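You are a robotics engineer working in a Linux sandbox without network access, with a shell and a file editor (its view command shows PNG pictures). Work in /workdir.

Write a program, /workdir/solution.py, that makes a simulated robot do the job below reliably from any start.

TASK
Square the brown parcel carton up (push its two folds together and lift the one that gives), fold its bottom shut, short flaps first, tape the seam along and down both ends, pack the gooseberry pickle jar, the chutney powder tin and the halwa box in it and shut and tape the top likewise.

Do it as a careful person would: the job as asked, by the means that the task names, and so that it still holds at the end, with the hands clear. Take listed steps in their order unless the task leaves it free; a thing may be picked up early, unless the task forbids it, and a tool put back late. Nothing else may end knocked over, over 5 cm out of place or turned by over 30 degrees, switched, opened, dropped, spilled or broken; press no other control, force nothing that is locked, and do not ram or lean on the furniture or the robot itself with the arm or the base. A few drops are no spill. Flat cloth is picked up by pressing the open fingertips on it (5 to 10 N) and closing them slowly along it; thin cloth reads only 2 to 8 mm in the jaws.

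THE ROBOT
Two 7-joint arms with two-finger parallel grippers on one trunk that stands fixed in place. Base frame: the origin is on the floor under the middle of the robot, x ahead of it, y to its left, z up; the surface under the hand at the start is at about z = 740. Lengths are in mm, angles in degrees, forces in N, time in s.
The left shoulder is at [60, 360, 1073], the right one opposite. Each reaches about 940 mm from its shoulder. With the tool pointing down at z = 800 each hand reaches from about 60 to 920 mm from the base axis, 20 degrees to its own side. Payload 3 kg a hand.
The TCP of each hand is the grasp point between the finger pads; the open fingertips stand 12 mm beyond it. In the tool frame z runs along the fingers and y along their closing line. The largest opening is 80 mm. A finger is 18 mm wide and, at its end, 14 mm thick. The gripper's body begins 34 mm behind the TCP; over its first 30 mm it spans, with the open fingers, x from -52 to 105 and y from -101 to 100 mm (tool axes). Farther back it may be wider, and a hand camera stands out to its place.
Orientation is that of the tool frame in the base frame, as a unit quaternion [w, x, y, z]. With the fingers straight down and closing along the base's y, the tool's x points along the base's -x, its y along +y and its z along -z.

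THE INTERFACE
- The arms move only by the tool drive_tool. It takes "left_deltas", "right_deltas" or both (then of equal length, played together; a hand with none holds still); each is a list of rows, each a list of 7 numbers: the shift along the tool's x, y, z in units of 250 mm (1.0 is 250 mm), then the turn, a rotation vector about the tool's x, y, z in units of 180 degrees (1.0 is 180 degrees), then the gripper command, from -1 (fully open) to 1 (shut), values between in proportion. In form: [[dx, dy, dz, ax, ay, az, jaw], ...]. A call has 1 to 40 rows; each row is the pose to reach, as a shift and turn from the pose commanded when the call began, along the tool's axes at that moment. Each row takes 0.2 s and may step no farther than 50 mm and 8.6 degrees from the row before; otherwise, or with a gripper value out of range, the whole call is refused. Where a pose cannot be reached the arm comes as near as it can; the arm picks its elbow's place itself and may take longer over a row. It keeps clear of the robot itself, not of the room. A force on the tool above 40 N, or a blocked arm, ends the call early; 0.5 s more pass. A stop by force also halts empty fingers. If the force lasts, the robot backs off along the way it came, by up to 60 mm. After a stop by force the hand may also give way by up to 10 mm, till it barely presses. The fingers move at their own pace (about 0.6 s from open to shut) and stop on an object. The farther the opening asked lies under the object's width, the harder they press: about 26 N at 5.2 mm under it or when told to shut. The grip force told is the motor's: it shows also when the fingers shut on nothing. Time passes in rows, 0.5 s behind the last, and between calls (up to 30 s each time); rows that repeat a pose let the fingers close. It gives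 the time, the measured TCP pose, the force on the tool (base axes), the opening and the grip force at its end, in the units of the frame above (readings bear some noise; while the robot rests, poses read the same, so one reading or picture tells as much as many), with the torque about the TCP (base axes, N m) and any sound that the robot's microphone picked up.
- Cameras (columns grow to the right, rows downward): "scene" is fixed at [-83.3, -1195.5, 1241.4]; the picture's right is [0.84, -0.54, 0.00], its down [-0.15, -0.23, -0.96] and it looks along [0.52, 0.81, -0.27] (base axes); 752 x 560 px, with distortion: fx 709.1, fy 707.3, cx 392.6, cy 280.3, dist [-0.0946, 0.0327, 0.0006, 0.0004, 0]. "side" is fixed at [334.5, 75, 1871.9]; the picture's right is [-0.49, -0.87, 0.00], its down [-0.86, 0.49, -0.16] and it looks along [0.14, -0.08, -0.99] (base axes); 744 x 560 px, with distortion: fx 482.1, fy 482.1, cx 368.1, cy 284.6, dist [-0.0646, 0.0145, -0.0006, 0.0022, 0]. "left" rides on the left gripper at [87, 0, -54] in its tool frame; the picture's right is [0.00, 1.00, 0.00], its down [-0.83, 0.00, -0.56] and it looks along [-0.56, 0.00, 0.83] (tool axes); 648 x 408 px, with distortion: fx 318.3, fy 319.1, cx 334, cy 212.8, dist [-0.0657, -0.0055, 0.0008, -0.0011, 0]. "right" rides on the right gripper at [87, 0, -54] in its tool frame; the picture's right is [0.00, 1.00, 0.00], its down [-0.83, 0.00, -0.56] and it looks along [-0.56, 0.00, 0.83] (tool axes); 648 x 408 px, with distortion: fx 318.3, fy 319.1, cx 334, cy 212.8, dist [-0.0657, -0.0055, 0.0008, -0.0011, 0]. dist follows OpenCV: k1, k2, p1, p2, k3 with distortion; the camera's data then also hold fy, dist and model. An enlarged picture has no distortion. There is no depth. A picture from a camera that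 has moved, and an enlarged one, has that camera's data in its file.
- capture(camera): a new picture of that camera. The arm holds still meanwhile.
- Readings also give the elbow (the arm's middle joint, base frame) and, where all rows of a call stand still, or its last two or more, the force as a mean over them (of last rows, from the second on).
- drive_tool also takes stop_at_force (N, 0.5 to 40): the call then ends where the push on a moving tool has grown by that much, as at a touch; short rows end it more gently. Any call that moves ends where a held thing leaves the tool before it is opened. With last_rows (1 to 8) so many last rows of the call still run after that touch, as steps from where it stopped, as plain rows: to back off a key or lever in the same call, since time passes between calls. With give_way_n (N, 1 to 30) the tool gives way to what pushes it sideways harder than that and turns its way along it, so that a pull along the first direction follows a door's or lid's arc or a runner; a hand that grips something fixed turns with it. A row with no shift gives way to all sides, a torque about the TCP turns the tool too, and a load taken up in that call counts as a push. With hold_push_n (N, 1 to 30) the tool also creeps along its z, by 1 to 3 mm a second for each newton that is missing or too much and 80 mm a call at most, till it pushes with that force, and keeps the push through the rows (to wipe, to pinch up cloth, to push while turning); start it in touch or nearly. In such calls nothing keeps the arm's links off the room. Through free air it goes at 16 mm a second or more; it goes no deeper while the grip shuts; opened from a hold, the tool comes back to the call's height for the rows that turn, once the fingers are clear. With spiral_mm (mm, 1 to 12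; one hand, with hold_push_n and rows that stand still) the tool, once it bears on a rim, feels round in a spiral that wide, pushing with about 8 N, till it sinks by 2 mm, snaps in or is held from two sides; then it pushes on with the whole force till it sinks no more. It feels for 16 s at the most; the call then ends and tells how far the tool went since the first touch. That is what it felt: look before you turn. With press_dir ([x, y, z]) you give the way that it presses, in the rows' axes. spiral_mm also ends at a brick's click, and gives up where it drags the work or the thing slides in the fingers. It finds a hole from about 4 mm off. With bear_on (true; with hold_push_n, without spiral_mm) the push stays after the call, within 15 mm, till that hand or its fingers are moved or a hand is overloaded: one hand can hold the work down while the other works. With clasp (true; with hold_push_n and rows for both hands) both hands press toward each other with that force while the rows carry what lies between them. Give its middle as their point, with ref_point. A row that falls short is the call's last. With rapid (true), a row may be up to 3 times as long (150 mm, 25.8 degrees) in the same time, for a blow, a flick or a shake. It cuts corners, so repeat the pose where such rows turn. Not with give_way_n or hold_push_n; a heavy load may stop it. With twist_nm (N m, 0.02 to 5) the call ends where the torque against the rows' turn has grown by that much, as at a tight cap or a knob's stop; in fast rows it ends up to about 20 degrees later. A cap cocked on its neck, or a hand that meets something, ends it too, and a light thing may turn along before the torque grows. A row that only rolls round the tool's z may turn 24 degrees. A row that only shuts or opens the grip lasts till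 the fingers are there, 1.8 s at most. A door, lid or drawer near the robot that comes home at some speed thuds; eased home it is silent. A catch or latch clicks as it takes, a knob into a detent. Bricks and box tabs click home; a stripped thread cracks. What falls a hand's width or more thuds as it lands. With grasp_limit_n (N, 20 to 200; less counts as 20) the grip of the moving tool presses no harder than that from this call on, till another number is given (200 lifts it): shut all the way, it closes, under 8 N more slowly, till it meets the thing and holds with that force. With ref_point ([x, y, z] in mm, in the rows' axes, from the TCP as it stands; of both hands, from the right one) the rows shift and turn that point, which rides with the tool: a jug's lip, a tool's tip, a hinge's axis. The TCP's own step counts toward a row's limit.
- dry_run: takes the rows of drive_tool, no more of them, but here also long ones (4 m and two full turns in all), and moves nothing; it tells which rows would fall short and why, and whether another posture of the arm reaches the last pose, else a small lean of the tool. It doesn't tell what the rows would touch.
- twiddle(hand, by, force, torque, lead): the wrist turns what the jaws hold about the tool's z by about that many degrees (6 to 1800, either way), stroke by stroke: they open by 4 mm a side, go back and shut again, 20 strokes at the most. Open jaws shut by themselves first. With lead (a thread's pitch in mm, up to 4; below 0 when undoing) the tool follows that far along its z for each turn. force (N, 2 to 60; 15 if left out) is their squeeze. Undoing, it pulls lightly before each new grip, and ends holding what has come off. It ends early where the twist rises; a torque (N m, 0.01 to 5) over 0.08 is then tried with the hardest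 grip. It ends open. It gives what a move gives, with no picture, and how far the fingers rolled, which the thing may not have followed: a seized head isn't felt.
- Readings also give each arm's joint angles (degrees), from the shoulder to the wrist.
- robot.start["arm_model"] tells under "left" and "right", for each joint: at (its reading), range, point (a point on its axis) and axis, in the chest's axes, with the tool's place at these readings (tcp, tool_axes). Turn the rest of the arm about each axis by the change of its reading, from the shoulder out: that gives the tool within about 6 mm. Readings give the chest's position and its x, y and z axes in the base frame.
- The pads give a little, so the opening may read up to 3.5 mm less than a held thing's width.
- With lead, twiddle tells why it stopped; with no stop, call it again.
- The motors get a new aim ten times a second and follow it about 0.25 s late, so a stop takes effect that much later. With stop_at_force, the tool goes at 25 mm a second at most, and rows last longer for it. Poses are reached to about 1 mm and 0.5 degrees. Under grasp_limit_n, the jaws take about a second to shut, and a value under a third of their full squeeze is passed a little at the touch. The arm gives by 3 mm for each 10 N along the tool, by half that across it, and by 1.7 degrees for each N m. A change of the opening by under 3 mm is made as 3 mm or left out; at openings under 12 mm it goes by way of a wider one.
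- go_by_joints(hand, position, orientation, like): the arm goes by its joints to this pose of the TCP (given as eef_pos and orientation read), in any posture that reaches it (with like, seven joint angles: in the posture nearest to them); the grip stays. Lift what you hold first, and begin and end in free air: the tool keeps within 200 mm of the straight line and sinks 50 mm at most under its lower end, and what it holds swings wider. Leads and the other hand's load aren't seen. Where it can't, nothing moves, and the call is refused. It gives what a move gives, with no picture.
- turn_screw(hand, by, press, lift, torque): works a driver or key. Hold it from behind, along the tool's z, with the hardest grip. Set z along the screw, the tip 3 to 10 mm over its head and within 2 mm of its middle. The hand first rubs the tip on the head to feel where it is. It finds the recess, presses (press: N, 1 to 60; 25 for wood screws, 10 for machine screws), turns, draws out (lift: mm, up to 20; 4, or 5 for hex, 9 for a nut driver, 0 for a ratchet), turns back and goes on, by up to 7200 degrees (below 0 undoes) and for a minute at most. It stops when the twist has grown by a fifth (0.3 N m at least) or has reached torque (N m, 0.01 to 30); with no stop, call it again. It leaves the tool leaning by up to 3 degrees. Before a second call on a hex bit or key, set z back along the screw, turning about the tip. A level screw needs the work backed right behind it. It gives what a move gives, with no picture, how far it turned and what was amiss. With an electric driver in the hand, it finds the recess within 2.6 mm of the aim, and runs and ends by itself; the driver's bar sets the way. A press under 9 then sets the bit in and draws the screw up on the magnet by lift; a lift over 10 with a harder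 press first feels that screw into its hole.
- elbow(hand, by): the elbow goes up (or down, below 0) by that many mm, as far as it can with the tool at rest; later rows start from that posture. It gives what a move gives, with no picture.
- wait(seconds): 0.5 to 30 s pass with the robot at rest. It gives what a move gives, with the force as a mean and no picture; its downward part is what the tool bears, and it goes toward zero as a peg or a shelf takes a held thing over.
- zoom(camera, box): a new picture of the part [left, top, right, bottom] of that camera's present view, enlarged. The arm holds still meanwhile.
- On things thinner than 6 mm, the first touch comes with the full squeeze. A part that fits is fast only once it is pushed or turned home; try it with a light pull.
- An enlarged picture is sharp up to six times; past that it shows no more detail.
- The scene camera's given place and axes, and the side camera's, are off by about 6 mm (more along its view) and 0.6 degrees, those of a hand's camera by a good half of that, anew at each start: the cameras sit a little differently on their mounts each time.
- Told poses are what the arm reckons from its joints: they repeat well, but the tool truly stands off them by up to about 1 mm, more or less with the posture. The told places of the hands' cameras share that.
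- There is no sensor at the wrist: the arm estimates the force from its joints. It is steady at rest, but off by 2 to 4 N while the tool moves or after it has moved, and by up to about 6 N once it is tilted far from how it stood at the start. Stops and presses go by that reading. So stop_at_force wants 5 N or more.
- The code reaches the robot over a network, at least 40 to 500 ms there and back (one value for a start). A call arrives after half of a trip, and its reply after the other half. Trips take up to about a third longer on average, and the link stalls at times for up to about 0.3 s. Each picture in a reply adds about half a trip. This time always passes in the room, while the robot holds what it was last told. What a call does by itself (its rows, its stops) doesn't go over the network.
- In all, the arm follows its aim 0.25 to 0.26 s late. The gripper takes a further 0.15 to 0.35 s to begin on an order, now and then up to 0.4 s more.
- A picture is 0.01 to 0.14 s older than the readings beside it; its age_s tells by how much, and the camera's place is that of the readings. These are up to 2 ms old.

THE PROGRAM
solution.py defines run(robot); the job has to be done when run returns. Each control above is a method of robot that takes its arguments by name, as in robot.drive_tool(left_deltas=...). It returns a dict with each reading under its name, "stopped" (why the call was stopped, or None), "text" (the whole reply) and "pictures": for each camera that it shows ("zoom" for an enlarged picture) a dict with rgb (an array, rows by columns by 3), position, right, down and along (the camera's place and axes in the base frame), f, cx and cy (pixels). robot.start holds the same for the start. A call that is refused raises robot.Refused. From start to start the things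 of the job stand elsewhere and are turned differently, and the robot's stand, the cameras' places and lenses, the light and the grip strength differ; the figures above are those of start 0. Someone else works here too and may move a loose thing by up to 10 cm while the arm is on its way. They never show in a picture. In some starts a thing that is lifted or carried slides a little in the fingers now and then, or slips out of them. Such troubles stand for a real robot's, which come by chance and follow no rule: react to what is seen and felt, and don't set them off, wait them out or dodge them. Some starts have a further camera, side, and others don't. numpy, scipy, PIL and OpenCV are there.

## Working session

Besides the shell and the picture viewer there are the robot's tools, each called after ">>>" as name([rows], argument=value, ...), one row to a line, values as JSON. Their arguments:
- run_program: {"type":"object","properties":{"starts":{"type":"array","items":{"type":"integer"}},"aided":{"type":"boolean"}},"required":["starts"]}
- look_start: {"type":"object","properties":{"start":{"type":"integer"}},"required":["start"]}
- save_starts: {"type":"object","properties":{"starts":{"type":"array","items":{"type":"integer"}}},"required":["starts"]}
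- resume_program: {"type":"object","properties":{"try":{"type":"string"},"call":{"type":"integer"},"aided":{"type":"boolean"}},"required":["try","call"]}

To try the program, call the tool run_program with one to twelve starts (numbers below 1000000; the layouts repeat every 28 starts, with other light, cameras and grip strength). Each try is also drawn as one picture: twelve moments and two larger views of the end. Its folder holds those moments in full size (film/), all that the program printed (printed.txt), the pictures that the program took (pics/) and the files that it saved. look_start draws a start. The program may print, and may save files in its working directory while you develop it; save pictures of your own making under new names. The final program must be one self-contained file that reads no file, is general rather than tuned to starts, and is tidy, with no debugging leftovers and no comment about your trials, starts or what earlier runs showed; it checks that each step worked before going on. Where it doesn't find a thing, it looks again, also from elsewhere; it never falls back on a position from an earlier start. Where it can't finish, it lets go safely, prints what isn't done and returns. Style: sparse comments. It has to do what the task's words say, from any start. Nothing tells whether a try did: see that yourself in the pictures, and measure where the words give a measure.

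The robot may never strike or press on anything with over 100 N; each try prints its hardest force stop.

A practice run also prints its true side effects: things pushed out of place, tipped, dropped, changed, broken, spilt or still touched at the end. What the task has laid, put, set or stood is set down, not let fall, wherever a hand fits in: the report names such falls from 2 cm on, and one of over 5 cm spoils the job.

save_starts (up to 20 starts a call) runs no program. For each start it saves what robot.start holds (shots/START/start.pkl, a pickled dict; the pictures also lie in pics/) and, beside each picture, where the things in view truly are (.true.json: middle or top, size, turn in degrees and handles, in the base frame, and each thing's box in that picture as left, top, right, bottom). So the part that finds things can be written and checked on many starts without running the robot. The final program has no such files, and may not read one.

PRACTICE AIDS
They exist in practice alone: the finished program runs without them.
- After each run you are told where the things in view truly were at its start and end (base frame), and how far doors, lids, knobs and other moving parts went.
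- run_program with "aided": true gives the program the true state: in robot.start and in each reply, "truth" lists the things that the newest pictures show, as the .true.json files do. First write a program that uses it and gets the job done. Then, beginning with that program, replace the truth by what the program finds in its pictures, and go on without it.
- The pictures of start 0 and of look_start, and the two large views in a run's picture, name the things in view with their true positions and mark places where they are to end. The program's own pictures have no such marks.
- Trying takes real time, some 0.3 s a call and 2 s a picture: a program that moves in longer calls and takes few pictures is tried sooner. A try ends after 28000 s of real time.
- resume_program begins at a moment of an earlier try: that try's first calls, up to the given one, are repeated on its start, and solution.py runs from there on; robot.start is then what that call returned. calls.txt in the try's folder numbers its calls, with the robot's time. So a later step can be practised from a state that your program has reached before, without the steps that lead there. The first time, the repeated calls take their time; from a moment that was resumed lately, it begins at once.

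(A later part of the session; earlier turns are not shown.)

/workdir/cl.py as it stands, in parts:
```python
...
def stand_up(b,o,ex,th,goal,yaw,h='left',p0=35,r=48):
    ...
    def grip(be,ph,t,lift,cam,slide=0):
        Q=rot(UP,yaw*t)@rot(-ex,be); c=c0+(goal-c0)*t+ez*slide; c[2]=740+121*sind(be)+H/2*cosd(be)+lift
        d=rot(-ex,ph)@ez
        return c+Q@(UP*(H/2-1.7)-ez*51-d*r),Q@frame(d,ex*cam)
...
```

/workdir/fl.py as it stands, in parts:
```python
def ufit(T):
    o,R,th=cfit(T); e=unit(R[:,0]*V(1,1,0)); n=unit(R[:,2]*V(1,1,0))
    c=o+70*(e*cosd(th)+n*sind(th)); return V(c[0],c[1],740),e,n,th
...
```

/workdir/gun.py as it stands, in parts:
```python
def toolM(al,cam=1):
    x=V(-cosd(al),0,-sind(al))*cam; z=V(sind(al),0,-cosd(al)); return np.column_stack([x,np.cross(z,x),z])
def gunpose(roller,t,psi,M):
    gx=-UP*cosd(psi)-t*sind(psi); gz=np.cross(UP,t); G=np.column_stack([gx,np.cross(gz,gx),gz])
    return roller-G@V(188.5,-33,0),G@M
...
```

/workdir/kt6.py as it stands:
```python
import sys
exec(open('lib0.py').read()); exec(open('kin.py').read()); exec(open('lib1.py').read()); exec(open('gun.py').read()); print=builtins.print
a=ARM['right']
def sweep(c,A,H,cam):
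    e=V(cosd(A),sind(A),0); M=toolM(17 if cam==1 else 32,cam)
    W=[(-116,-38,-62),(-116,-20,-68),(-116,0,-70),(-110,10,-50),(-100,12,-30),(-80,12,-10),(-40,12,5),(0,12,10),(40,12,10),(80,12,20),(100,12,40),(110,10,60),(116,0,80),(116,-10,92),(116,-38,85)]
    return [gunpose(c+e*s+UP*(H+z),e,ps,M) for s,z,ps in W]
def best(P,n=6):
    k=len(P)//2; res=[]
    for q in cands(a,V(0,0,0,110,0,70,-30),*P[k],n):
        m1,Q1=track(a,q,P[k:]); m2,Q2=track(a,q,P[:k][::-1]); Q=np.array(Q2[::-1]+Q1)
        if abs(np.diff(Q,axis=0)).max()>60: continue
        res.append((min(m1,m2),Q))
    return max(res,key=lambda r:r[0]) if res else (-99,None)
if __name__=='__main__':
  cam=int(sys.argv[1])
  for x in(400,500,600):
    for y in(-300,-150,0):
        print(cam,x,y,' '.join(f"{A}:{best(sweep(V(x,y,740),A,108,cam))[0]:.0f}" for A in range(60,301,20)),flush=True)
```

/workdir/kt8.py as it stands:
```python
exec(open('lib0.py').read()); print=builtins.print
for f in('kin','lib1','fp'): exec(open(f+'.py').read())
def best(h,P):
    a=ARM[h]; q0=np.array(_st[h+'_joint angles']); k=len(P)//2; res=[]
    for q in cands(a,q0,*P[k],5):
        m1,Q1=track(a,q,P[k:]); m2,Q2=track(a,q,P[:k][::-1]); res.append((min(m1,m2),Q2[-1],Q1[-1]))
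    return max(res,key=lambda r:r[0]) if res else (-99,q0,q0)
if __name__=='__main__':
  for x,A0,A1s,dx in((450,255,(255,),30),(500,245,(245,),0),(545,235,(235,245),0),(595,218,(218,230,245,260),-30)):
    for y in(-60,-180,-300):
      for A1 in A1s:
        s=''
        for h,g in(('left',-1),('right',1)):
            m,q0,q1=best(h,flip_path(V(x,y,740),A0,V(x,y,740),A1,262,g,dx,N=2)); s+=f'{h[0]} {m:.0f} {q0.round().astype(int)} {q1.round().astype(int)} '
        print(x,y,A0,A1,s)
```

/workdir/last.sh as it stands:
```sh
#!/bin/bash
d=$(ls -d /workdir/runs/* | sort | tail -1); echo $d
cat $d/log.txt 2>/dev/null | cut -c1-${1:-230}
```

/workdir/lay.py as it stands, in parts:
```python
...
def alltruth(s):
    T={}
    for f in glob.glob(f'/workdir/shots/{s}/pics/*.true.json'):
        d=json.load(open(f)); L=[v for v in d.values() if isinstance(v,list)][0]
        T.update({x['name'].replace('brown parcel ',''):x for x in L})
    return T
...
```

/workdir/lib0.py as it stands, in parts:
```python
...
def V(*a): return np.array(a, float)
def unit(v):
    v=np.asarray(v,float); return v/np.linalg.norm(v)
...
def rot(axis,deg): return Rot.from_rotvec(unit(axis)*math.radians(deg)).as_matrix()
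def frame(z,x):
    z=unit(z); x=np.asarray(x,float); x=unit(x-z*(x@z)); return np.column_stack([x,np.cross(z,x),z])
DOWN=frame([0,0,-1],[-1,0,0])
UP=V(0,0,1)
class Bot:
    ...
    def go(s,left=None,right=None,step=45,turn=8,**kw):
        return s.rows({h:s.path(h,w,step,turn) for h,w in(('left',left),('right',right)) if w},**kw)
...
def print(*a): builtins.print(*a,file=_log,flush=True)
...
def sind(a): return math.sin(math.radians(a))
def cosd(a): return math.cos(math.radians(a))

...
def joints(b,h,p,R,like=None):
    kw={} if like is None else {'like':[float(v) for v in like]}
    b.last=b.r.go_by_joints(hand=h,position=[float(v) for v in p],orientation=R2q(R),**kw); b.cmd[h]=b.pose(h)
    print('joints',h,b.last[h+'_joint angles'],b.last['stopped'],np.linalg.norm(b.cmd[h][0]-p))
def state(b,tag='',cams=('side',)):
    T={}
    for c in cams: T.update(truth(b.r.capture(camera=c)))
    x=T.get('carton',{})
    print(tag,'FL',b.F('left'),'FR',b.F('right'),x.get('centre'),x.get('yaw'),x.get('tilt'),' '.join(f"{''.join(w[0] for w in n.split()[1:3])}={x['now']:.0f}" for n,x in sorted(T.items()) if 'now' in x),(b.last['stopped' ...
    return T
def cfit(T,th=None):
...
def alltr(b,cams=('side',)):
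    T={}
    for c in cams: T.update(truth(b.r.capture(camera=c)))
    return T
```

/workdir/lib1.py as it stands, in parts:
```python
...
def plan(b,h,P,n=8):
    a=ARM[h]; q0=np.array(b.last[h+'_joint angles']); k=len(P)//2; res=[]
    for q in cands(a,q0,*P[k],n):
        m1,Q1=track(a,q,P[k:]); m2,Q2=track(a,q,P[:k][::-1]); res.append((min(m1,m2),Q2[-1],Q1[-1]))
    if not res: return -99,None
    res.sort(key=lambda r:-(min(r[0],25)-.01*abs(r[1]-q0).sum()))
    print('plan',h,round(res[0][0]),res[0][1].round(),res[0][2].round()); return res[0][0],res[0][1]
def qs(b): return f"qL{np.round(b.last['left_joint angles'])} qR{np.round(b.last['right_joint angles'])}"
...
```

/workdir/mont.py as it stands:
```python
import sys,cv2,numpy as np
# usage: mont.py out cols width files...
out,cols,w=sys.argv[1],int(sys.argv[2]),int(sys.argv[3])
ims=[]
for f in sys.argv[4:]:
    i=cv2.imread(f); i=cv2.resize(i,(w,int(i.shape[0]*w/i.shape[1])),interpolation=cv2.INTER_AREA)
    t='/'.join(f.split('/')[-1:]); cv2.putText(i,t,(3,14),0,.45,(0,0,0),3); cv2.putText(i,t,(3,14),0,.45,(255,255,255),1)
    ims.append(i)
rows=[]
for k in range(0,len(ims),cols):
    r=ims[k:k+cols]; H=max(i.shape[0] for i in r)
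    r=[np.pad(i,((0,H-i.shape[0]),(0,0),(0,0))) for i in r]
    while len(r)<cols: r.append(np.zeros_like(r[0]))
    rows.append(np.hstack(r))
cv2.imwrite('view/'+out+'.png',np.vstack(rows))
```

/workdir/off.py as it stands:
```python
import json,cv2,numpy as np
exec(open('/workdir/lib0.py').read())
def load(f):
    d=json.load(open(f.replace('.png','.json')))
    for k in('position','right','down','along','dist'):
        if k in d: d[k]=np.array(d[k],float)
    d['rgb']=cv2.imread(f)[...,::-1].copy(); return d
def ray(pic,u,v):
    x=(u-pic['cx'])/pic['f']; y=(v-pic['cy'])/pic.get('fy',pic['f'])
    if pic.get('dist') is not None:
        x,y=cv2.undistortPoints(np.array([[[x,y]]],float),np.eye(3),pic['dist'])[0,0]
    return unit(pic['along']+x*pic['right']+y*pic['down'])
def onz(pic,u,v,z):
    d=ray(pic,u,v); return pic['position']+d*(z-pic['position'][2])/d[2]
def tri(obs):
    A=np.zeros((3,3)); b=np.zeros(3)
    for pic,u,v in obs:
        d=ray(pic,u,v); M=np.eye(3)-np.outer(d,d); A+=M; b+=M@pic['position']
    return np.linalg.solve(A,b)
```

```bash
cd /workdir && cat > kt9.py <<'E'
import sys
exec(open('kt6.py').read().split("if __name__")[0])
def sw(c,A,H,lam,W):
    e=V(cosd(A),sind(A),0); M=toolM(17,1); out=[]
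    for s,z,ps,k in W:
        r=c+e*s+UP*(H+z); p,R=gunpose(r,e,ps,M); Q=rot(e,-lam*k); out.append((r+Q@(p-r),Q@R))
    return out
W=[(-125,-42,4,1),(-95,-42,-4,1),(-95,-5,-4,1),(-100,12,4,1),(-40,12,8,.7),(20,12,10,.3),(80,12,20,0),(100,12,40,0),(110,10,60,0),(116,0,80,0),(116,-40,85,0)]
H=int(sys.argv[1])
print(sw(V(600,0,740),270,H,10,W)[0][0],sw(V(600,0,740),270,H,0,W)[0][0])
for x in(545,590):
    for y in(-80,-170,-260):
      s=''
      for lam in(0,6,12):
        r=[(A,best(sw(V(x,y,740),A,H,lam,W),6)[0]) for A in (220,230,240,250)]
        s+=f' | {lam}: '+' '.join(f"{m:.0f}" for A,m in r)
      print(H,x,y,s,flush=True)
E
(python3 kt9.py 174 > /tmp/a.txt & python3 kt9.py 106 > /tmp/b.txt; wait); cat /tmp/a.txt /tmp/b.txt
```

```text
[ 633.1  144.8 1059.5] [ 600.   144.8 1062.3]
174 545 -80  | 0: 21 35 -5 -12 | 6: 21 21 -9 -17 | 12: 21 -5 -14 -22
174 545 -170  | 0: 29 44 41 27 | 6: 29 41 -1 -7 | 12: 29 28 -8 -14
174 545 -260  | 0: 40 52 47 41 | 6: 40 44 34 -1 | 12: 40 32 -6 -10
174 590 -80  | 0: -7 -14 -20 -24 | 6: -8 -17 -23 -31 | 12: -11 -21 -29 -36
174 590 -170  | 0: 35 -7 -13 -16 | 6: -1 -11 -18 -23 | 12: -8 -17 -22 -28
174 590 -260  | 0: 39 -2 -7 -10 | 6: -1 -9 -14 -17 | 12: -7 -16 -20 -25
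[633.1 144.8 991.5] [600.  144.8 994.3]
106 545 -80  | 0: 24 37 -2 -9 | 6: 24 25 -9 -16 | 12: 24 -5 -99 -22
106 545 -170  | 0: 31 44 40 35 | 6: 31 37 22 -7 | 12: 31 23 -8 -14
106 545 -260  | 0: 40 48 45 43 | 6: 40 40 34 25 | 12: 37 28 -3 -9
106 590 -80  | 0: -0 -10 -18 -24 | 6: -7 -99 -24 -31 | 12: -11 -21 -30 -36
106 590 -170  | 0: 36 -6 -10 -14 | 6: -0 -11 -17 -22 | 12: -8 -15 -24 -29
106 590 -260  | 0: 38 25 -6 -8 | 6: 21 -8 -14 -17 | 12: -8 -15 -21 -25
```

```bash
cd /workdir && sed -i 's/rot(e,-lam\*k)/rot(e,lam*k)/; s/in(0,6,12)/in(6,12,18)/' kt9.py; (python3 kt9.py 174 > /tmp/a.txt & python3 kt9.py 106 > /tmp/b.txt; wait); cat /tmp/a.txt /tmp/b.txt
```

```text
[ 566.9  144.8 1059.5] [ 600.   144.8 1062.3]
174 545 -80  | 6: 21 35 35 -3 | 12: 21 35 47 39 | 18: 21 35 50 53
174 545 -170  | 6: 29 44 52 47 | 12: 29 44 53 47 | 18: 29 44 53 47
174 545 -260  | 6: 40 53 48 41 | 12: 40 53 47 41 | 18: 40 53 47 41
174 590 -80  | 6: 28 -8 -15 -18 | 12: 29 -2 -8 -11 | 18: 29 37 -1 -4
174 590 -170  | 6: 36 30 -6 -10 | 12: 36 45 38 27 | 18: 36 52 51 44
174 590 -260  | 6: 47 40 31 -1 | 12: 47 52 45 37 | 18: 47 52 45 37
[566.9 144.8 991.5] [600.  144.8 994.3]
106 545 -80  | 6: 24 37 39 25 | 12: 24 37 47 44 | 18: 24 37 51 52
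106 545 -170  | 6: 31 44 48 46 | 12: 31 44 55 49 | 18: 31 44 57 49
106 545 -260  | 6: 40 54 52 43 | 12: 40 54 52 43 | 18: 40 54 52 43
106 590 -80  | 6: 32 -6 -13 -16 | 12: 32 30 -5 -8 | 18: 32 43 37 30
106 590 -170  | 6: 38 37 -1 -6 | 12: 38 46 43 40 | 18: 38 52 51 43
106 590 -260  | 6: 46 42 39 34 | 12: 48 50 47 35 | 18: 48 55 47 35
```

```bash
cd /workdir && tail -1 runs/048_start21/calls.txt; sed -i 's/def stand_up(b,o,ex,th,goal,yaw,h=.left.,p0=35,r=48):/def stand_up(b,o,ex,th,goal,yaw,h="left",p0=35,r=48,foot=121):/; s/740+121\*sind(be)/740+foot*sind(be)/' cl.py; cat > fp.py <<'E'
GG=(('left',-1),('right',1))
def tip_pose(c,e,g,be,lift=0,i=0,p=12,r0=-50):
    n=np.cross(UP,e); Q=rot(e,-be); u=rot(e,-r0)@UP; R=frame(-g*e*cosd(p)-u*sind(p),u)
    m=c+UP*(87*cosd(be)+73.3*sind(be)+lift)
    return m+Q@(g*e*(103.5-i)-n*38+UP*58-R@V(9,0,12)),Q@R
E
cat > exp3.py <<'E'
def run(robot):
    b=Bot(robot); c,e,n,th=ufit(alltr(b)); print(c,e,n,th)
    e2=rot(UP,11)@e
    def P(g,t,lift,i): return tip_pose(c,rot(UP,11*min(1,t*3))@e,g,90*t,lift,i)
    for h,g in GG:
        W=[P(g,0,150,-40),P(g,0,0,-25)]+[P(g,t,15,0) for t in np.linspace(0,1,7)]; m,q=plan(b,h,W); joints(b,h,*W[0],q)
    b.go(**{h:[(*P(g,0,0,-25),30)] for h,g in GG}); print(qs(b))
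    b.go(**{h:[P(g,0,0,-3)] for h,g in GG},step=8); b.go(**{h:[P(g,0,0,4)] for h,g in GG},step=3); state(b,'squeeze')
    for S in([(0,12)],[(t,12) for t in np.linspace(0,.5,7)[1:]],[(t,12) for t in np.linspace(.5,1,7)[1:]],[(1,0)]):
        b.go(**{h:[P(g,t,l,4) for t,l in S] for h,g in GG},step=8,turn=5); state(b,S[-1],('side','scene')); print(qs(b))
        if b.last['stopped']: return
    b.go(**{h:[P(g,1,0,-25),P(g,1,200,-60)] for h,g in GG},step=25)
    b.go(right=[(V(450,-400,1150),DOWN)])
    o,R,th=cfit(alltr(b,('side','scene'))); print(o,R.round(2).tolist(),th); n2=np.cross(UP,e2); print(c+n2*35)
    stand_up(b,c+n2*35,e2,90,V(480,-110,740),-4,foot=53)
E
cat lib0.py kin.py lib1.py cl.py fl.py gun.py fp.py exp3.py > solution.py
```

```text
272 307.6 s capture
```

>>> resume_program(try="048_start21", call=272, aided=true)

```text
start 21: the program crashed; ended at 311 s after 3 calls; force stops 1, the hardest at 45 N; side effects: none; picture: runs/050_start21/film.png
truly, at the start (base frame, mm): brown parcel carton middle [490.0, -10.0, 742.0], turned -90.0 degrees; gooseberry pickle jar middle [606.0, 249.0, 782.0], turned 59.0 degrees; brown parcel carton inside top [445.0, -10.0, 813.0], turned -90.0 degrees; chutney powder tin middle [529.0, 295.0, 783.0], turned 59.0 degrees; halwa box middle [452.0, 341.0, 778.0], turned 59.0 degrees; brown parcel carton back wall middle [490.0, -150.0, 751.0], turned to 178.0 degrees (shut 90.0, open 0.0); brown parcel carton left wall middle [490.0, 20.0, 748.0], turned to 2.0 degrees (shut 90.0, open 0.0); brown parcel carton back bottom flap middle [404.0, -150.0, 751.0], turned to 0.0 degrees (shut 90.0, open 0.0); brown parcel carton right wall middle [490.0, -180.0, 744.0], turned to 2.0 degrees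 (shut 90.0, open 0.0); brown parcel carton front bottom flap middle [404.0, -10.0, 742.0], turned to 0.0 degrees (shut 90.0, open 0.0); brown parcel carton back top flap middle [576.0, -150.0, 751.0], turned to 0.0 degrees (shut 90.0, open 0.0); brown parcel carton left bottom flap middle [408.0, 20.0, 748.0], turned to 0.0 degrees (shut 90.0, open 0.0); brown parcel carton front top flap middle [576.0, -10.0, 742.0], turned to 0.0 degrees (shut 90.0, open 0.0); brown parcel carton right bottom flap middle [408.0, -180.0, 744.0], turned to -0.0 degrees (shut 90.0, open 0.0); brown parcel carton left top flap middle [572.0, 20.0, 748.0], turned to 0.0 degrees (shut 90.0, open 0.0); food board middle [529.0, 295.0, 744.0], turned 59.0 degrees
truly, at the end (base frame, mm): brown parcel carton middle [404.0, -47.0, 861.0], turned -121.0 degrees; gooseberry pickle jar middle [606.0, 249.0, 782.0], turned 59.0 degrees; brown parcel carton inside top [466.0, -85.0, 906.0], turned -121.0 degrees; chutney powder tin middle [529.0, 295.0, 783.0], turned 59.0 degrees; halwa box middle [452.0, 341.0, 778.0], turned 59.0 degrees; brown parcel carton left bottom flap middle [499.0, -29.0, 908.0], turned to 90.0 degrees (shut 90.0, open 0.0); brown parcel carton left wall middle [518.0, 1.0, 861.0], turned to 88.6 degrees (shut 90.0, open 0.0); brown parcel carton front bottom flap middle [435.0, -66.0, 912.0], turned to 90.3 degrees (shut 90.0, open 0.0); brown parcel carton back bottom flap middle [495.0, -106.0, 912.0], turned to 90.3 degrees (shut 90.0, open 0.0); brown parcel carton back wall middle [525.0, -125.0, 861.0], turned to 91.4 degrees (shut 90.0, open 0.0); brown parcel carton right bottom flap middle [431.0, -143.0, 908.0], turned to 90.0 degrees (shut 90.0, open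 0.0); brown parcel carton left top flap middle [518.0, 1.0, 779.0], turned to -0.0 degrees (shut 90.0, open 0.0); blue tape gun middle [513.0, -380.0, 769.0], turned 10.0 degrees; brown parcel carton right wall middle [412.0, -173.0, 861.0], turned to 88.6 degrees (shut 90.0, open 0.0); brown parcel carton front top flap middle [405.0, -48.0, 775.0], turned to 1.7 degrees (shut 90.0, open 0.0); brown parcel carton back top flap middle [525.0, -124.0, 775.0], turned to 1.6 degrees (shut 90.0, open 0.0)
truly, parts that move: brown parcel carton back wall turns from 90 (shut) to 0 (open) degrees: 178 at the start, 91.4 to 178 on the way, 91.4 at the end; brown parcel carton left wall turns from 90 (shut) to 0 (open) degrees: 2 at the start, 2 to 88.6 on the way, 88.6 at the end; brown parcel carton back bottom flap turns from 90 (shut) to 0 (open) degrees: 0 at the start, 0 to 90.3 on the way, 90.3 at the end; brown parcel carton right wall turns from 90 (shut) to 0 (open) degrees: 2 at the start, 2 to 88.6 on the way, 88.6 at the end; brown parcel carton front bottom flap turns from 90 (shut) to 0 (open) degrees: 0 at the start, 0 to 90.3 on the way, 90.3 at the end; brown parcel carton back top flap turns from 90 (shut) to 0 (open) degrees: 0 at the start, 0 to 1.6 on the way, 1.6 at the end; brown parcel carton left bottom flap turns from 90 (shut) to 0 (open) degrees: 0 at the start, 0 to 90 on the way, 90 at the end; brown parcel carton front top flap turns from 90 (shut) to 0 (open) degrees: 0 at the start, 0 to 1.7 on the way, 1.7 at the end
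Traceback (most recent call last):
  File "solution.py", line 293, in run
    W=[P(g,0,150,-40),P(g,0,0,-25)]+[P(g,t,15,0) for t in np.linspace(0,1,7)]; m,q=plan(b,h,W); joints(b,h,*W[0],q)
                                                                                                ~~~~~~^^^^^^^^^^^^^
  File "solution.py", line 117, in joints
    b.last=b.r.go_by_joints(hand=h,position=[float(v) for v in p],orientation=R2q(R),**kw); b.cmd[h]=b.pose(h)
           ~~~~~~~~~~~~~~~~^^^^^^^^^^^^^^^^^^^^^^^^^^^^^^^^^^^^^^^^^^^^^^^^^^^^^^^^^^^^^^^
Refused: it found no way there; nothing moved
```

```bash
cd /workdir && ./last.sh 170
```

```text
/workdir/runs/050_start21
[464.8 -86.1 740. ] [-0.5 -0.9  0. ] [ 0.9 -0.5  0. ] 88.6
plan left 41 [-22.  19.  36. 122.  70.  83.  -7.] [ -4.  48.  25. 101.  61.  76.  78.]
joints left [-19.7, 18.9, 32.9, 122.1, 70.2, 83.8, -7.4] None 0.19355232209372109
plan right -20 [-129.   63.  132.  174.  135.   18.  -52.] [-128.  -38.  125.  147.  109.  107.   58.]
```

```bash
cd /workdir && cat > kt10.py <<'E'
exec(open('kt8.py').read().split("if __name__")[0])
import sys
for x in map(int,sys.argv[1:]):
    for y in(-80,-180,-280):
        s=''
        for A in(235,245,255,265,275):
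            e=V(cosd(A),sind(A),0); c=V(x,y,740)
            s+=f' | {A}: '+' '.join(f"{best(h,[tip_pose(c,e,g,0,120,-30),tip_pose(c,e,g,0,0,-20)]+[tip_pose(c,e,g,b,12,0) for b in range(0,91,15)]+[tip_pose(c,e,g,90,0,-20),tip_pose(c,e,g,90,120,-30)])[0]:.0f}" for h,g in GG)
        print(x,y,s)
E
(python3 kt10.py 430 470 510 > /tmp/a.txt & python3 kt10.py 550 590 > /tmp/b.txt; wait); cat /tmp/a.txt /tmp/b.txt; python3 - <<'E'
exec(open('/workdir/lay.py').read().split("if __name__")[0]); print=builtins.print
for s in(0,1,27):
    for n,x in alltruth(s).items():
        if 'leaflet' in n or 'shirt' in n: print(s,{k:v for k,v in x.items() if k!='box'})
E
```

```text
430 -80  | 235: 35 -99 | 245: 38 -109 | 255: 27 -14 | 265: 17 5 | 275: 10 15
430 -180  | 235: 28 -99 | 245: 33 -65 | 255: 34 0 | 265: 26 11 | 275: 21 22
430 -280  | 235: 20 -49 | 245: 27 1 | 255: 34 12 | 265: 37 23 | 275: 14 34
470 -80  | 235: 31 -36 | 245: 35 -20 | 255: 34 3 | 265: 25 12 | 275: 16 22
470 -180  | 235: 24 -6 | 245: 30 -16 | 255: 35 6 | 265: 32 17 | 275: 26 29
470 -280  | 235: -1 -21 | 245: 23 6 | 255: 30 17 | 265: 38 28 | 275: 19 40
510 -80  | 235: 25 -9 | 245: 31 5 | 255: 35 10 | 265: 31 19 | 275: 23 29
510 -180  | 235: 16 -20 | 245: 25 3 | 255: 31 13 | 265: 37 24 | 275: 33 35
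510 -280  | 235: -15 1 | 245: 18 11 | 255: 26 22 | 265: 34 34 | 275: 27 45
550 -80  | 235: -5 4 | 245: 26 11 | 255: 32 16 | 265: 37 26 | 275: 31 36
550 -180  | 235: -14 2 | 245: 20 10 | 255: 27 19 | 265: 34 30 | 275: 39 42
550 -280  | 235: -25 7 | 245: -8 17 | 255: 22 28 | 265: 30 40 | 275: 33 44
590 -80  | 235: -14 11 | 245: 20 16 | 255: 27 23 | 265: 33 33 | 275: 36 38
590 -180  | 235: -26 9 | 245: -6 17 | 255: 23 26 | 265: 30 37 | 275: 37 41
590 -280  | 235: -99 13 | 245: -19 23 | 255: 16 34 | 265: 25 42 | 275: 34 38
0 {'name': 'carton leaflet', 'centre': [834.0, -346.0, 873.0], 'size': [420.0, 193.0, 265.0], 'yaw': -101.0, 'tilt': 0, 'foot_top_z': [740.0, 1005.0]}
1 {'name': 'carton leaflet', 'centre': [758.0, -527.0, 873.0], 'size': [420.0, 193.0, 265.0], 'yaw': -97.0, 'tilt': 0, 'foot_top_z': [740.0, 1005.0]}
1 {'name': 'yellow school t-shirt', 'centre': [779.0, -80.0, 775.0], 'corners': [[817.0, 5.0, 750.0], [670.0, -12.0, 744.0], [751.0, -180.0, 746.0], [881.0, -143.0, 747.0]], 'top_z': 868.0, 'own_corners': [[698.0, -75.0, 742.0], [774.0, -57.0, 741.0], [795.0, -178.0, 741.0], [718.0, -7.0, 743.0]], 'lies_open': 0.17, 'neck': [871.0, -133.0, 742.0]}
27 {'name': 'carton leaflet', 'centre': [855.0, -381.0, 873.0], 'size': [420.0, 193.0, 265.0], 'yaw': -96.0, 'tilt': 0, 'foot_top_z': [740.0, 1005.0]}
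```

```bash
cd /workdir && cat > exp3.py <<'E'
def run(robot):
    b=Bot(robot); c0,e0,n,th=ufit(alltr(b)); print(c0,e0,n,th)
    c=V(490,-110,740); e=rot(UP,267)@V(1,0,0); n=np.cross(UP,e)
    def S(g,t,z,i):
        ee=unit(e0+(e-e0)*t); R=frame(-g*ee*cosd(45)-UP*sind(45),UP); return c0+(c-c0)*t+g*ee*(103.5-i)+UP*(150+z)-R@V(9,0,12),R
    def P(g,t,lift,i): return tip_pose(c,e,g,90*t,lift,i)
    for h,g in GG:
        W=[S(g,0,120,-30),S(g,0,0,-20),S(g,.5,0,0),S(g,1,0,0),P(g,0,0,-20)]+[P(g,t,15,0) for t in np.linspace(0,1,7)]; m,q=plan(b,h,W); joints(b,h,*W[0],q)
    b.go(**{h:[(*S(g,0,0,-20),70)] for h,g in GG}); print(qs(b))
    b.go(**{h:[S(g,0,0,0)]+[S(g,t,0,0) for t in(.25,.5,.75,1)]+[S(g,1,0,-15)] for h,g in GG},step=10,turn=3); print(ufit(state(b,'turned')))
    b.go(**{h:[(*P(g,0,0,-20),30)] for h,g in GG}); print(qs(b))
    b.go(**{h:[P(g,0,0,-3)] for h,g in GG},step=8); b.go(**{h:[P(g,0,0,4)] for h,g in GG},step=3); state(b,'squeeze')
    for K in([(0,12)],[(t,12) for t in np.linspace(0,.5,7)[1:]],[(t,12) for t in np.linspace(.5,1,7)[1:]],[(1,0)]):
        b.go(**{h:[P(g,t,l,4) for t,l in K] for h,g in GG},step=8,turn=5); state(b,K[-1],('side','scene')); print(qs(b))
        if b.last['stopped']: return
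    b.go(**{h:[P(g,1,0,-25),P(g,1,200,-60)] for h,g in GG},step=25)
    o,R,th=cfit(alltr(b,('side','scene'))); print(o,R.round(2).tolist(),th); print(c+n*35)
    b.go(right=[(V(450,-400,1150),DOWN)])
    stand_up(b,c+n*35,e,90,V(480,-110,740),-5,foot=53)
E
cat lib0.py kin.py lib1.py cl.py fl.py gun.py fp.py exp3.py > solution.py
```

```text
(no output)
```

>>> resume_program(try="048_start21", call=272, aided=true)

```text
start 21: the program ran to its end; ended at 363 s after 41 calls; force stops 1, the hardest at 43 N; side effects: none; picture: runs/051_start21/film.png
truly, at the start (base frame, mm): brown parcel carton middle [490.0, -10.0, 742.0], turned -90.0 degrees; gooseberry pickle jar middle [606.0, 249.0, 782.0], turned 59.0 degrees; brown parcel carton inside top [445.0, -10.0, 813.0], turned -90.0 degrees; chutney powder tin middle [529.0, 295.0, 783.0], turned 59.0 degrees; halwa box middle [452.0, 341.0, 778.0], turned 59.0 degrees; brown parcel carton back wall middle [490.0, -150.0, 751.0], turned to 178.0 degrees (shut 90.0, open 0.0); brown parcel carton left wall middle [490.0, 20.0, 748.0], turned to 2.0 degrees (shut 90.0, open 0.0); brown parcel carton back bottom flap middle [404.0, -150.0, 751.0], turned to 0.0 degrees (shut 90.0, open 0.0); brown parcel carton right wall middle [490.0, -180.0, 744.0], turned to 2.0 degrees (shut 90.0, open 0.0); brown parcel carton front bottom flap middle [404.0, -10.0, 742.0], turned to 0.0 degrees (shut 90.0, open 0.0); brown parcel carton back top flap middle [576.0, -150.0, 751.0], turned to 0.0 degrees (shut 90.0, open 0.0); brown parcel carton left bottom flap middle [408.0, 20.0, 748.0], turned to 0.0 degrees (shut 90.0, open 0.0); brown parcel carton front top flap middle [576.0, -10.0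, 742.0], turned to 0.0 degrees (shut 90.0, open 0.0); brown parcel carton right bottom flap middle [408.0, -180.0, 744.0], turned to -0.0 degrees (shut 90.0, open 0.0); brown parcel carton left top flap middle [572.0, 20.0, 748.0], turned to 0.0 degrees (shut 90.0, open 0.0); food board middle [529.0, 295.0, 744.0], turned 59.0 degrees
truly, at the end (base frame, mm): brown parcel carton middle [555.0, -108.0, 792.0], turned -98.0 degrees; gooseberry pickle jar middle [606.0, 249.0, 782.0], turned 59.0 degrees; chutney powder tin middle [529.0, 295.0, 783.0], turned 59.0 degrees; halwa box middle [452.0, 341.0, 778.0], turned 59.0 degrees; brown parcel carton front top flap middle [548.0, -107.0, 878.0], turned to 11.3 degrees (shut 90.0, open 0.0); brown parcel carton right top flap middle [469.0, -201.0, 875.0], turned to 0.0 degrees (shut 90.0, open 0.0); brown parcel carton left top flap middle [497.0, 1.0, 875.0], turned to 0.0 degrees (shut 90.0, open 0.0); brown parcel carton back top flap middle [412.0, -92.0, 879.0], turned to 0.7 degrees (shut 90.0, open 0.0); brown parcel carton right wall middle [469.0, -201.0, 792.0], turned to 88.7 degrees (shut 90.0, open 0.0); brown parcel carton left wall middle [497.0, 1.0, 792.0], turned to 88.7 degrees (shut 90.0, open 0.0); brown parcel carton back wall middle [412.0, -92.0, 792.0], turned to 91.3 degrees (shut 90.0, open 0.0); brown parcel carton front bottom flap middle [519.0, -103.0, 742.0], turned to 90.3 degrees (shut 90.0, open 0.0); brown parcel carton right bottom flap middle [473.0, -165.0, 746.0], turned to 89.9 degrees (shut 90.0, open 0.0); brown parcel carton left bottom flap middle [493.0, -35.0, 746.0], turned to 89.9 degrees (shut 90.0, open 0.0); brown parcel carton back bottom flap middle [447.0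, -96.0, 742.0], turned to 90.3 degrees (shut 90.0, open 0.0); blue tape gun middle [510.0, -382.0, 769.0], turned 9.0 degrees
truly, parts that move: brown parcel carton back wall turns from 90 (shut) to 0 (open) degrees: 178 at the start, 91.3 to 178 on the way, 91.3 at the end; brown parcel carton left wall turns from 90 (shut) to 0 (open) degrees: 2 at the start, 2 to 88.7 on the way, 88.7 at the end; brown parcel carton back bottom flap turns from 90 (shut) to 0 (open) degrees: 0 at the start, 0 to 90.3 on the way, 90.3 at the end; brown parcel carton right wall turns from 90 (shut) to 0 (open) degrees: 2 at the start, 2 to 88.7 on the way, 88.7 at the end; brown parcel carton front bottom flap turns from 90 (shut) to 0 (open) degrees: 0 at the start, 0 to 90.3 on the way, 90.3 at the end; brown parcel carton back top flap turns from 90 (shut) to 0 (open) degrees: 0 at the start, 0 to 1.6 on the way, 0.7 at the end; brown parcel carton left bottom flap turns from 90 (shut) to 0 (open) degrees: 0 at the start, 0 to 90 on the way, 89.9 at the end; brown parcel carton front top flap turns from 90 (shut) to 0 (open) degrees: 0 at the start, -3.7 to 21 on the way, 11.3 at the end
```

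```bash
cd /workdir && ./last.sh 170
```

```text
/workdir/runs/051_start21
[464.8 -86.1 740. ] [-0.5 -0.9  0. ] [ 0.9 -0.5  0. ] 88.6
plan left 34 [ -9.  16.  33. 114.  40.  66.  61.] [-11.  43.  32. 115.  78.  62.  70.]
joints left [-10.0, 16.6, 33.8, 113.9, 39.4, 65.9, 60.7] None 0.25537966714113974
plan right 2 [-12. -47.  32. 172.  87.  49.  76.] [-34.  36.  27. 126.  65.  74.  67.]
joints right [-10.0, -46.0, 30.2, 171.7, 86.0, 47.4, 76.8] None 0.293053784057392
qL[ -6.  29.  32. 117.  39.  52.  54.] qR[-16. -15.  40. 167. 116.  36.  39.]
turned FL [0.8 0.9 0.3] FR [-0.1  1.  -0.9] [378.0, -99.0, 861.0] -94.0 90 bb=90 bt=1 bw=91 fb=90 lb=90 lt=-0 lw=89 rb=90 rt=0 rw=89 
(array([ 449.4, -105. ,  740. ]), array([-0.1, -1. , -0. ]), array([ 1. , -0.1,  0. ]), 88.6)
qL[-20.  29.  41. 140. 108.  59. -41.] qR[-40.  19.  27. 150.  85.  74. -38.]
squeeze FL [ 1.8 12.8  3.2] FR [-0.7 -9.6  0.2] [378.0, -103.0, 862.0] -93.0 90 bb=90 bt=1 bw=91 fb=90 ft=1 lb=90 lt=-0 lw=89 rb=90 rt=0 rw=89 
(0, 12) FL [0.1 9.6 0.4] FR [ 0.2 -9.9 -0.5] [379.0, -103.0, 873.0] -93.0 90 bb=90 bt=1 bw=91 fb=90 ft=1 lb=90 lt=-0 lw=89 rb=90 rt=0 rw=89 
qL[-19.  28.  43. 139. 110.  57. -40.] qR[-38.  17.  29. 151.  88.  74. -36.]
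(np.float64(0.5), 12) FL [-1.5 11.1  1. ] FR [-0.8 -6.5 -0.1] [435.0, -106.0, 969.0] -93.0 134 bb=90 bt=1 bw=91 fb=90 ft=1 lb=90 lt=-0 lw=89 rb=90 rt=0 rw=89 
qL[-19.  27.  43. 130.  92.  55.  22.] qR[-35.  15.  28. 142.  78.  74.  21.]
(np.float64(1.0), 12) FL [-0.5  8.6  3.5] FR [ 0.8 -7.5  0.7] [522.0, -110.0, 938.0] -93.0 178 bb=90 bt=1 bw=91 fb=90 lb=90 lt=-0 lw=89 rb=90 rt=0 rw=89 
qL[-13.  45.  34. 115.  77.  60.  70.] qR[-30.  35.  24. 125.  66.  75.  66.]
(1, 0) FL [-0.7  9.8  3. ] FR [-0.2 -8.2  1.2] [523.0, -110.0, 926.0] -93.0 178 bb=90 bt=1 bw=91 fb=90 lb=90 lt=-0 lw=89 rb=90 rt=0 rw=89 
qL[-12.  46.  34. 114.  76.  60.  69.] qR[-30.  37.  23. 124.  66.  75.  65.]
[ 540.7 -103.   883.6] [[-0.08, -1.0, -0.0], [-1.0, 0.08, -0.0], [0.0, 0.0, -1.0]] 88.7
[ 525.  -111.8  740. ]
plan left -3 [-27. -87.  91. 135.  67.  35. 116.] [-85. -64. 108.  90.  63.  74.  95.]
plan left 40 [ 25.   1.  41. 134. -79.  49.  32.] [  8.  44.  45.  92. -35.  58. -34.]
joints left [18.4, 1.3, 47.6, 133.6, -79.4, 48.9, 31.7] None 0.8539873487555881
at FL [-1.  -3.1  0.6] FR [ 0.3  0.9 -1.2] [541.0, -103.0, 885.0] -95.0 180 bb=90 bt=1 bw=91 fb=90 ft=1 lb=90 lt=0 lw=89 rb=90 rt=0 rw=89 
qL[  23.   27.   39.  127. -104.   57.   47.] qR[-30. -32.  20. 137.  11.  74. -16.]
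pinch FL [-0.2 -2.4  0. ] FR [ 0.3  0.9 -1.3] [574.0, -106.0, 893.0] -95.0 167 bb=90 bt=1 bw=91 fb=90 ft=-1 lb=90 lt=0 lw=89 rb=90 rt=0 rw=89 
5.3 20.0
carry FL [-1.6  0.4 -0.5] FR [-0.2  1.  -0.7] [578.0, -106.0, 883.0] -95.0 139 bb=90 bt=1 bw=91 fb=90 ft=-4 lb=90 lt=0 lw=89 rb=90 rt=0 rw=89 
qL[ 10.  20.  43. 120. -73.  39.  10.] qR[-30. -32.  20. 137.  11.  74. -16.] 3.4
[ 576.7 -106.1  881.3] [[-0.09, -1.0, -0.0], [-0.75, 0.07, 0.66], [-0.66, 0.06, -0.75]]
carry FL [2.2 1.9 8.4] FR [ 0.8  0.7 -0.7] [600.0, -109.0, 861.0] -96.0 123 bb=90 bt=1 bw=91 fb=90 ft=10 lb=90 lt=0 lw=89 rb=90 rt=0 rw=89 
qL[  2.  31.  50. 109. -52.  46. -16.] qR[-30. -32.  20. 137.  11.  74. -16.] 5.3
[ 598.7 -108.7  860.1] [[-0.1, -1.0, -0.0], [-0.54, 0.05, 0.84], [-0.84, 0.08, -0.54]]
carry FL [ 0.   7.6 24.1] FR [ 0.9  0.8 -1.3] [556.0, -109.0, 792.0] -98.0 86 bb=90 bt=1 bw=91 fb=90 ft=9 lb=90 lt=0 lw=89 rb=90 rt=0 rw=89 
qL[  5.  46.  50.  92. -40.  61. -32.] qR[-30. -32.  20. 137.  11.  74. -16.] 2.7
[ 554.6 -108.3  792.1] [[-0.14, -0.99, -0.0], [0.08, -0.01, 1.0], [-0.99, 0.14, 0.08]]
down FL [ 1.7  0.4 10.1] FR [ 1.7  1.3 -1.5] [561.0, -109.0, 791.0] -98.0 80 bb=90 bt=1 bw=91 fb=90 ft=21 lb=90 lt=0 lw=89 rb=90 rt=0 rw=89 stopped in row 4 (left hand): 
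off FL [ 0.  -0.7 -1.4] FR [ 0.7  1.1 -1. ] [555.0, -108.0, 792.0] -98.0 90 bb=90 bt=1 bw=91 fb=90 ft=11 lb=90 lt=0 lw=89 rb=90 rt=0 rw=89 
```

```bash
cd /workdir && tail -1 runs/051_start21/calls.txt; cat > pk.py <<'E'
NG=(('left',-1),('right',1))
def spread_pose(c,n,g,be,lam=12,dn=0,dz=0,zh=103):
    R=frame(-UP*cosd(lam)-g*n*sind(lam),g*n); k=9 if be<90+lam else -9; r=58 if k>0 else 40
    return c+g*n*(71.7+r*sind(be)-1.8*cosd(be)+dn)+UP*(zh+r*cosd(be)+1.8*sind(be)+dz)-R@V(k,0,12),R
def spread(b,c,e,n,top=118):
    P=lambda g,be,dn=0,dz=0:spread_pose(c,n,g,be,12,dn,dz)
    for h,g in NG:
        W=[P(g,0,30,90),P(g,0,-10,0),P(g,60),P(g,top)]; m,q=plan(b,h,W); joints(b,h,*W[0],q)
    b.go(**{h:[(*P(g,0,-20,30),50),P(g,0,-20,0)] for h,g in NG},step=15); state(b,'in'); print(qs(b))
    for K in((0,10,20,30),(40,50,60),(70,80,90),(100,110),(top,),(100,80,60,45)):
        b.go(**{h:[P(g,k) for k in K] for h,g in NG},step=8); T=state(b,K[-1]); 
        if b.last['stopped']: return
    b.go(**{h:[P(g,45,0,120)] for h,g in NG}); T=state(b,'off'); print(ufit(T)); return T
E
cat > exp3.py <<'E'
def run(robot):
    b=Bot(robot); c,e,n,th=ufit(alltr(b)); n=np.cross(UP,e); print(c,e,n,th)
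    b.go(left=[(V(400,200,1100),)])
    spread(b,c,e,n)
E
cat lib0.py kin.py lib1.py cl.py fl.py gun.py fp.py pk.py exp3.py > solution.py
```

```text
313 362.9 s capture
```

>>> resume_program(try="051_start21", call=313, aided=true)

```text
start 21: the program ran to its end; ended at 381 s after 10 calls; force stops 2, the hardest at 56 N; side effects: none; picture: runs/052_start21/film.png
truly, at the start (base frame, mm): brown parcel carton middle [490.0, -10.0, 742.0], turned -90.0 degrees; gooseberry pickle jar middle [606.0, 249.0, 782.0], turned 59.0 degrees; brown parcel carton inside top [445.0, -10.0, 813.0], turned -90.0 degrees; chutney powder tin middle [529.0, 295.0, 783.0], turned 59.0 degrees; halwa box middle [452.0, 341.0, 778.0], turned 59.0 degrees; brown parcel carton back wall middle [490.0, -150.0, 751.0], turned to 178.0 degrees (shut 90.0, open 0.0); brown parcel carton left wall middle [490.0, 20.0, 748.0], turned to 2.0 degrees (shut 90.0, open 0.0); brown parcel carton back bottom flap middle [404.0, -150.0, 751.0], turned to 0.0 degrees (shut 90.0, open 0.0); brown parcel carton right wall middle [490.0, -180.0, 744.0], turned to 2.0 degrees (shut 90.0, open 0.0); brown parcel carton front bottom flap middle [404.0, -10.0, 742.0], turned to 0.0 degrees (shut 90.0, open 0.0); brown parcel carton back top flap middle [576.0, -150.0, 751.0], turned to 0.0 degrees (shut 90.0, open 0.0); brown parcel carton left bottom flap middle [408.0, 20.0, 748.0], turned to 0.0 degrees (shut 90.0, open 0.0); brown parcel carton front top flap middle [576.0, -10.0, 742.0], turned to 0.0 degrees (shut 90.0, open 0.0); brown parcel carton right bottom flap middle [408.0, -180.0, 744.0], turned to -0.0 degrees (shut 90.0, open 0.0); brown parcel carton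 left top flap middle [572.0, 20.0, 748.0], turned to 0.0 degrees (shut 90.0, open 0.0); food board middle [529.0, 295.0, 744.0], turned 59.0 degrees
truly, at the end (base frame, mm): brown parcel carton middle [555.0, -108.0, 792.0], turned -98.0 degrees; gooseberry pickle jar middle [606.0, 249.0, 782.0], turned 59.0 degrees; chutney powder tin middle [529.0, 295.0, 783.0], turned 59.0 degrees; halwa box middle [452.0, 341.0, 778.0], turned 59.0 degrees; brown parcel carton back top flap middle [409.0, -91.0, 879.0], turned to -5.7 degrees (shut 90.0, open 0.0); brown parcel carton front top flap middle [556.0, -108.0, 879.0], turned to -1.0 degrees (shut 90.0, open 0.0); brown parcel carton back wall middle [413.0, -91.0, 792.0], turned to 91.3 degrees (shut 90.0, open 0.0); brown parcel carton right top flap middle [470.0, -201.0, 875.0], turned to 0.0 degrees (shut 90.0, open 0.0); brown parcel carton left top flap middle [498.0, 1.0, 875.0], turned to 0.0 degrees (shut 90.0, open 0.0); brown parcel carton back bottom flap middle [448.0, -96.0, 742.0], turned to 90.2 degrees (shut 90.0, open 0.0); brown parcel carton right wall middle [470.0, -201.0, 792.0], turned to 88.7 degrees (shut 90.0, open 0.0); brown parcel carton left wall middle [498.0, 1.0, 792.0], turned to 88.7 degrees (shut 90.0, open 0.0); brown parcel carton front bottom flap middle [520.0, -103.0, 742.0], turned to 90.2 degrees (shut 90.0, open 0.0); brown parcel carton right bottom flap middle [474.0, -165.0, 746.0], turned to 89.9 degrees (shut 90.0, open 0.0); brown parcel carton left bottom flap middle [494.0, -34.0, 746.0], turned to 89.9 degrees (shut 90.0, open 0.0); blue tape gun middle [510.0, -382.0, 769.0], turned 9.0 degrees
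truly, parts that move: brown parcel carton back wall turns from 90 (shut) to 0 (open) degrees: 178 at the start, 91.3 to 178 on the way, 91.3 at the end; brown parcel carton left wall turns from 90 (shut) to 0 (open) degrees: 2 at the start, 2 to 88.7 on the way, 88.7 at the end; brown parcel carton back bottom flap turns from 90 (shut) to 0 (open) degrees: 0 at the start, 0 to 90.3 on the way, 90.2 at the end; brown parcel carton right wall turns from 90 (shut) to 0 (open) degrees: 2 at the start, 2 to 88.7 on the way, 88.7 at the end; brown parcel carton front bottom flap turns from 90 (shut) to 0 (open) degrees: 0 at the start, 0 to 90.3 on the way, 90.2 at the end; brown parcel carton back top flap turns from 90 (shut) to 0 (open) degrees: 0 at the start, -18.8 to 1.6 on the way, -5.7 at the end; brown parcel carton left bottom flap turns from 90 (shut) to 0 (open) degrees: 0 at the start, 0 to 90 on the way, 89.9 at the end; brown parcel carton front top flap turns from 90 (shut) to 0 (open) degrees: 0 at the start, -14.5 to 19.8 on the way, -1 at the end
```

```bash
cd /workdir && ./last.sh 170
```

```text
/workdir/runs/052_start21
[484.1 -99.9 740. ] [-0.1 -1.  -0. ] [ 1.  -0.1  0. ] 88.7
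plan left 44 [-41. -41.  91. 126.  43.  52.  18.] [-55. -48. 117. 129.  62.  35.  10.]
joints left [-41.4, -40.3, 90.8, 125.8, 42.4, 51.6, 18.5] None 0.7029281748535914
plan right 53 [ -10.   17.   36.  109.   -3.   68. -144.] [  -4.   36.   29.  108.  -13.   51. -141.]
joints right [-9.5, 16.8, 36.0, 108.8, -3.3, 67.7, -144.4] None 0.5823447875413764
SHORT t: 376.1
left_eef_pos: [413.4, -90.1, 978.5]
left_orientation: [0.103, 0.069, 0.992, -0.008]
left_ft_force: [-0.6, -1.8, -0.8]
left_torque: [0.07, -0.11, 0.15]
left_grip_width: 49.8
left_grasp_force: 0.1
left_joint angles: [-49.0, -40.6, 97.6, 124.0, 44.3, 48.8, 16.4]
left_elbow: [-19.0, 145.0, 1306.1]
left hand out of reach, approached as far as the arm can: row 3 (row 3: the arm would meet the o
in FL [-0.6 -1.8 -0.8] FR [2.5 1.3 0. ] [555.0, -108.0, 792.0] -98.0 90 bb=90 bt=1 bw=91 fb=90 ft=11 lb=90 lt=0 lw=89 rb=90 rt=0 rw=89 short left
qL[-49. -41.  98. 124.  44.  49.  16.] qR[ -46.   67.   92.  111.  -57.   87. -109.]
30 FL [-3.7  5.  36.9] FR [ 3.9 -5.9 31.2] [555.0, -108.0, 792.0] -98.0 90 bb=90 bt=-19 bw=91 fb=90 ft=-14 lb=90 lt=0 lw=89 rb=90 rt=0 rw=89 
60 FL [ 0.3 -1.3 -0.8] FR [ 1.8  1.5 -0.5] [555.0, -108.0, 792.0] -98.0 90 bb=90 bt=-6 bw=91 fb=90 ft=-1 lb=90 lt=0 lw=89 rb=90 rt=0 rw=89 stopped in row 2 (left hand): t
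```

```bash
cd /workdir && cat runs/052_start21/calls.txt | tail -11 | tr '\n' ';'; ls runs/052_start21/film | tr '\n' ' '; python3 mont.py out 2 640 $(ls runs/052_start21/pics/*side.png | tail -3 | head -2) runs/052_start21/film/08*.png runs/052_start21/film/09*.png
```

```text
313 363.1 s capture;314 363.3 s capture;315 365.7 s drive_tool;316 369.2 s go_by_joints;317 373.1 s go_by_joints;318 376.1 s drive_tool;319 376.1 s capture;320 379.8 s drive_tool;321 379.9 s capture;322 380.9 s drive_tool;323 380.9 s capture;00_307s.png 01_307s.png 02_324s.png 03_324s.png 04_342s.png 05_342s.png 06_360s.png 07_360s.png 08_380s.png 09_380s.png 10_381s.png 11_381s.png 
```

View /workdir/view/out.png

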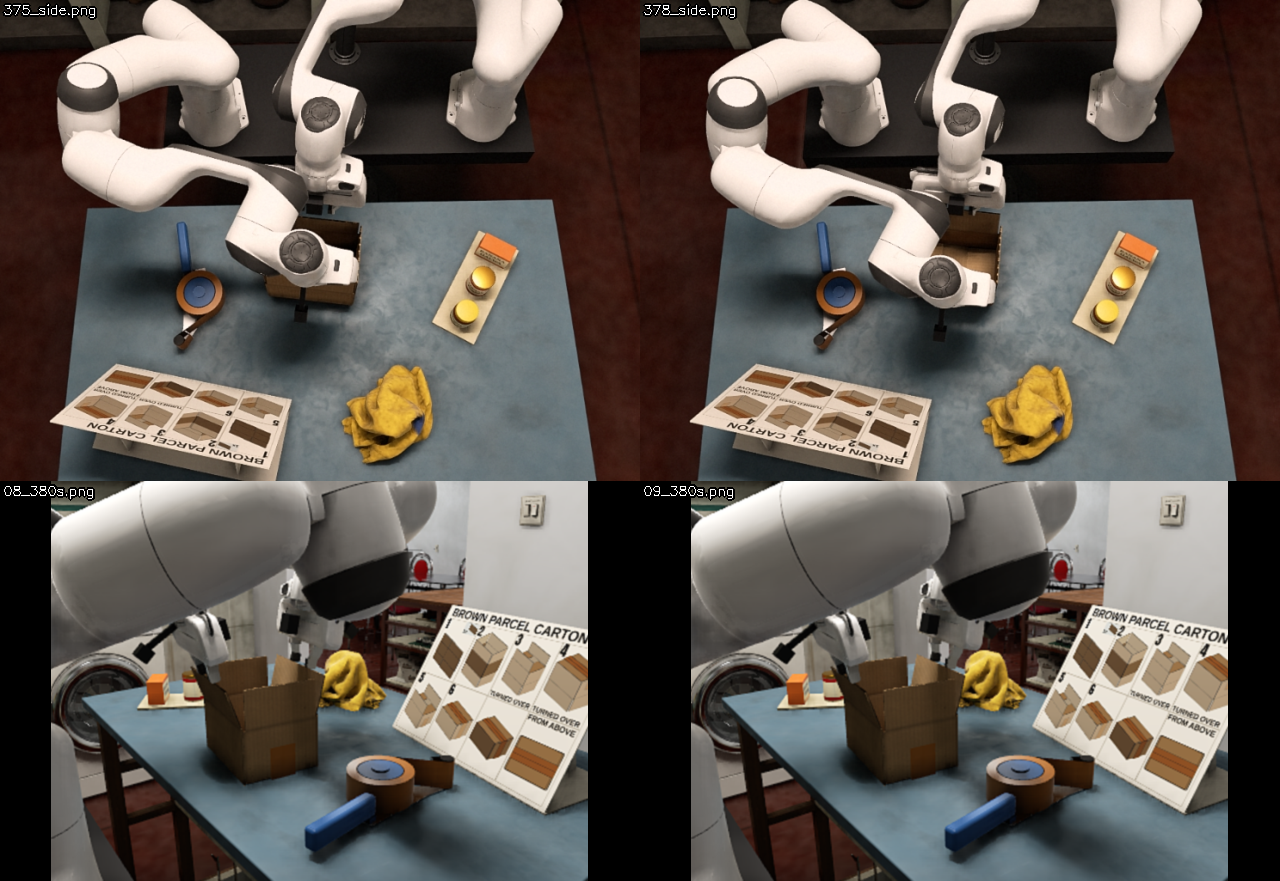

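```bash
cd /workdir && cat > exp3.py <<'E'
def dry2(b,P):
    return b.r.dry_run(**{h+'_deltas':[[*map(float,b.cmd[h][1].T@(a-b.cmd[h][0])/250),*map(float,Rot.from_matrix(b.cmd[h][1].T@R).as_rotvec()/math.pi),float(b.jaw[h])] for a,R in p] for h,p in P.items()})
def run(robot):
    b=Bot(robot); c=V(484,-100,740); e=rot(UP,262)@V(1,0,0); n=np.cross(UP,e); first=1
    for lam in(12,20,28,35):
      for ds in(0,35,-35):
        def P(g,dn,dz):
            p,R=spread_pose(c,n,g,0,lam,dn,dz); return p+g*e*ds,R
        r=dry2(b,{h:[P(g,30,60),P(g,10,40),P(g,0,30),P(g,-10,15),P(g,-15,0),P(g,-25,0)] for h,g in NG})
        if first: print({k:v for k,v in r.items() if k!='truth'}); first=0
        print(lam,ds,r['text'][:330].replace('\n',' / '))
E
cat lib0.py kin.py lib1.py cl.py fl.py gun.py fp.py pk.py exp3.py > solution.py
```

```text
(no output)
```

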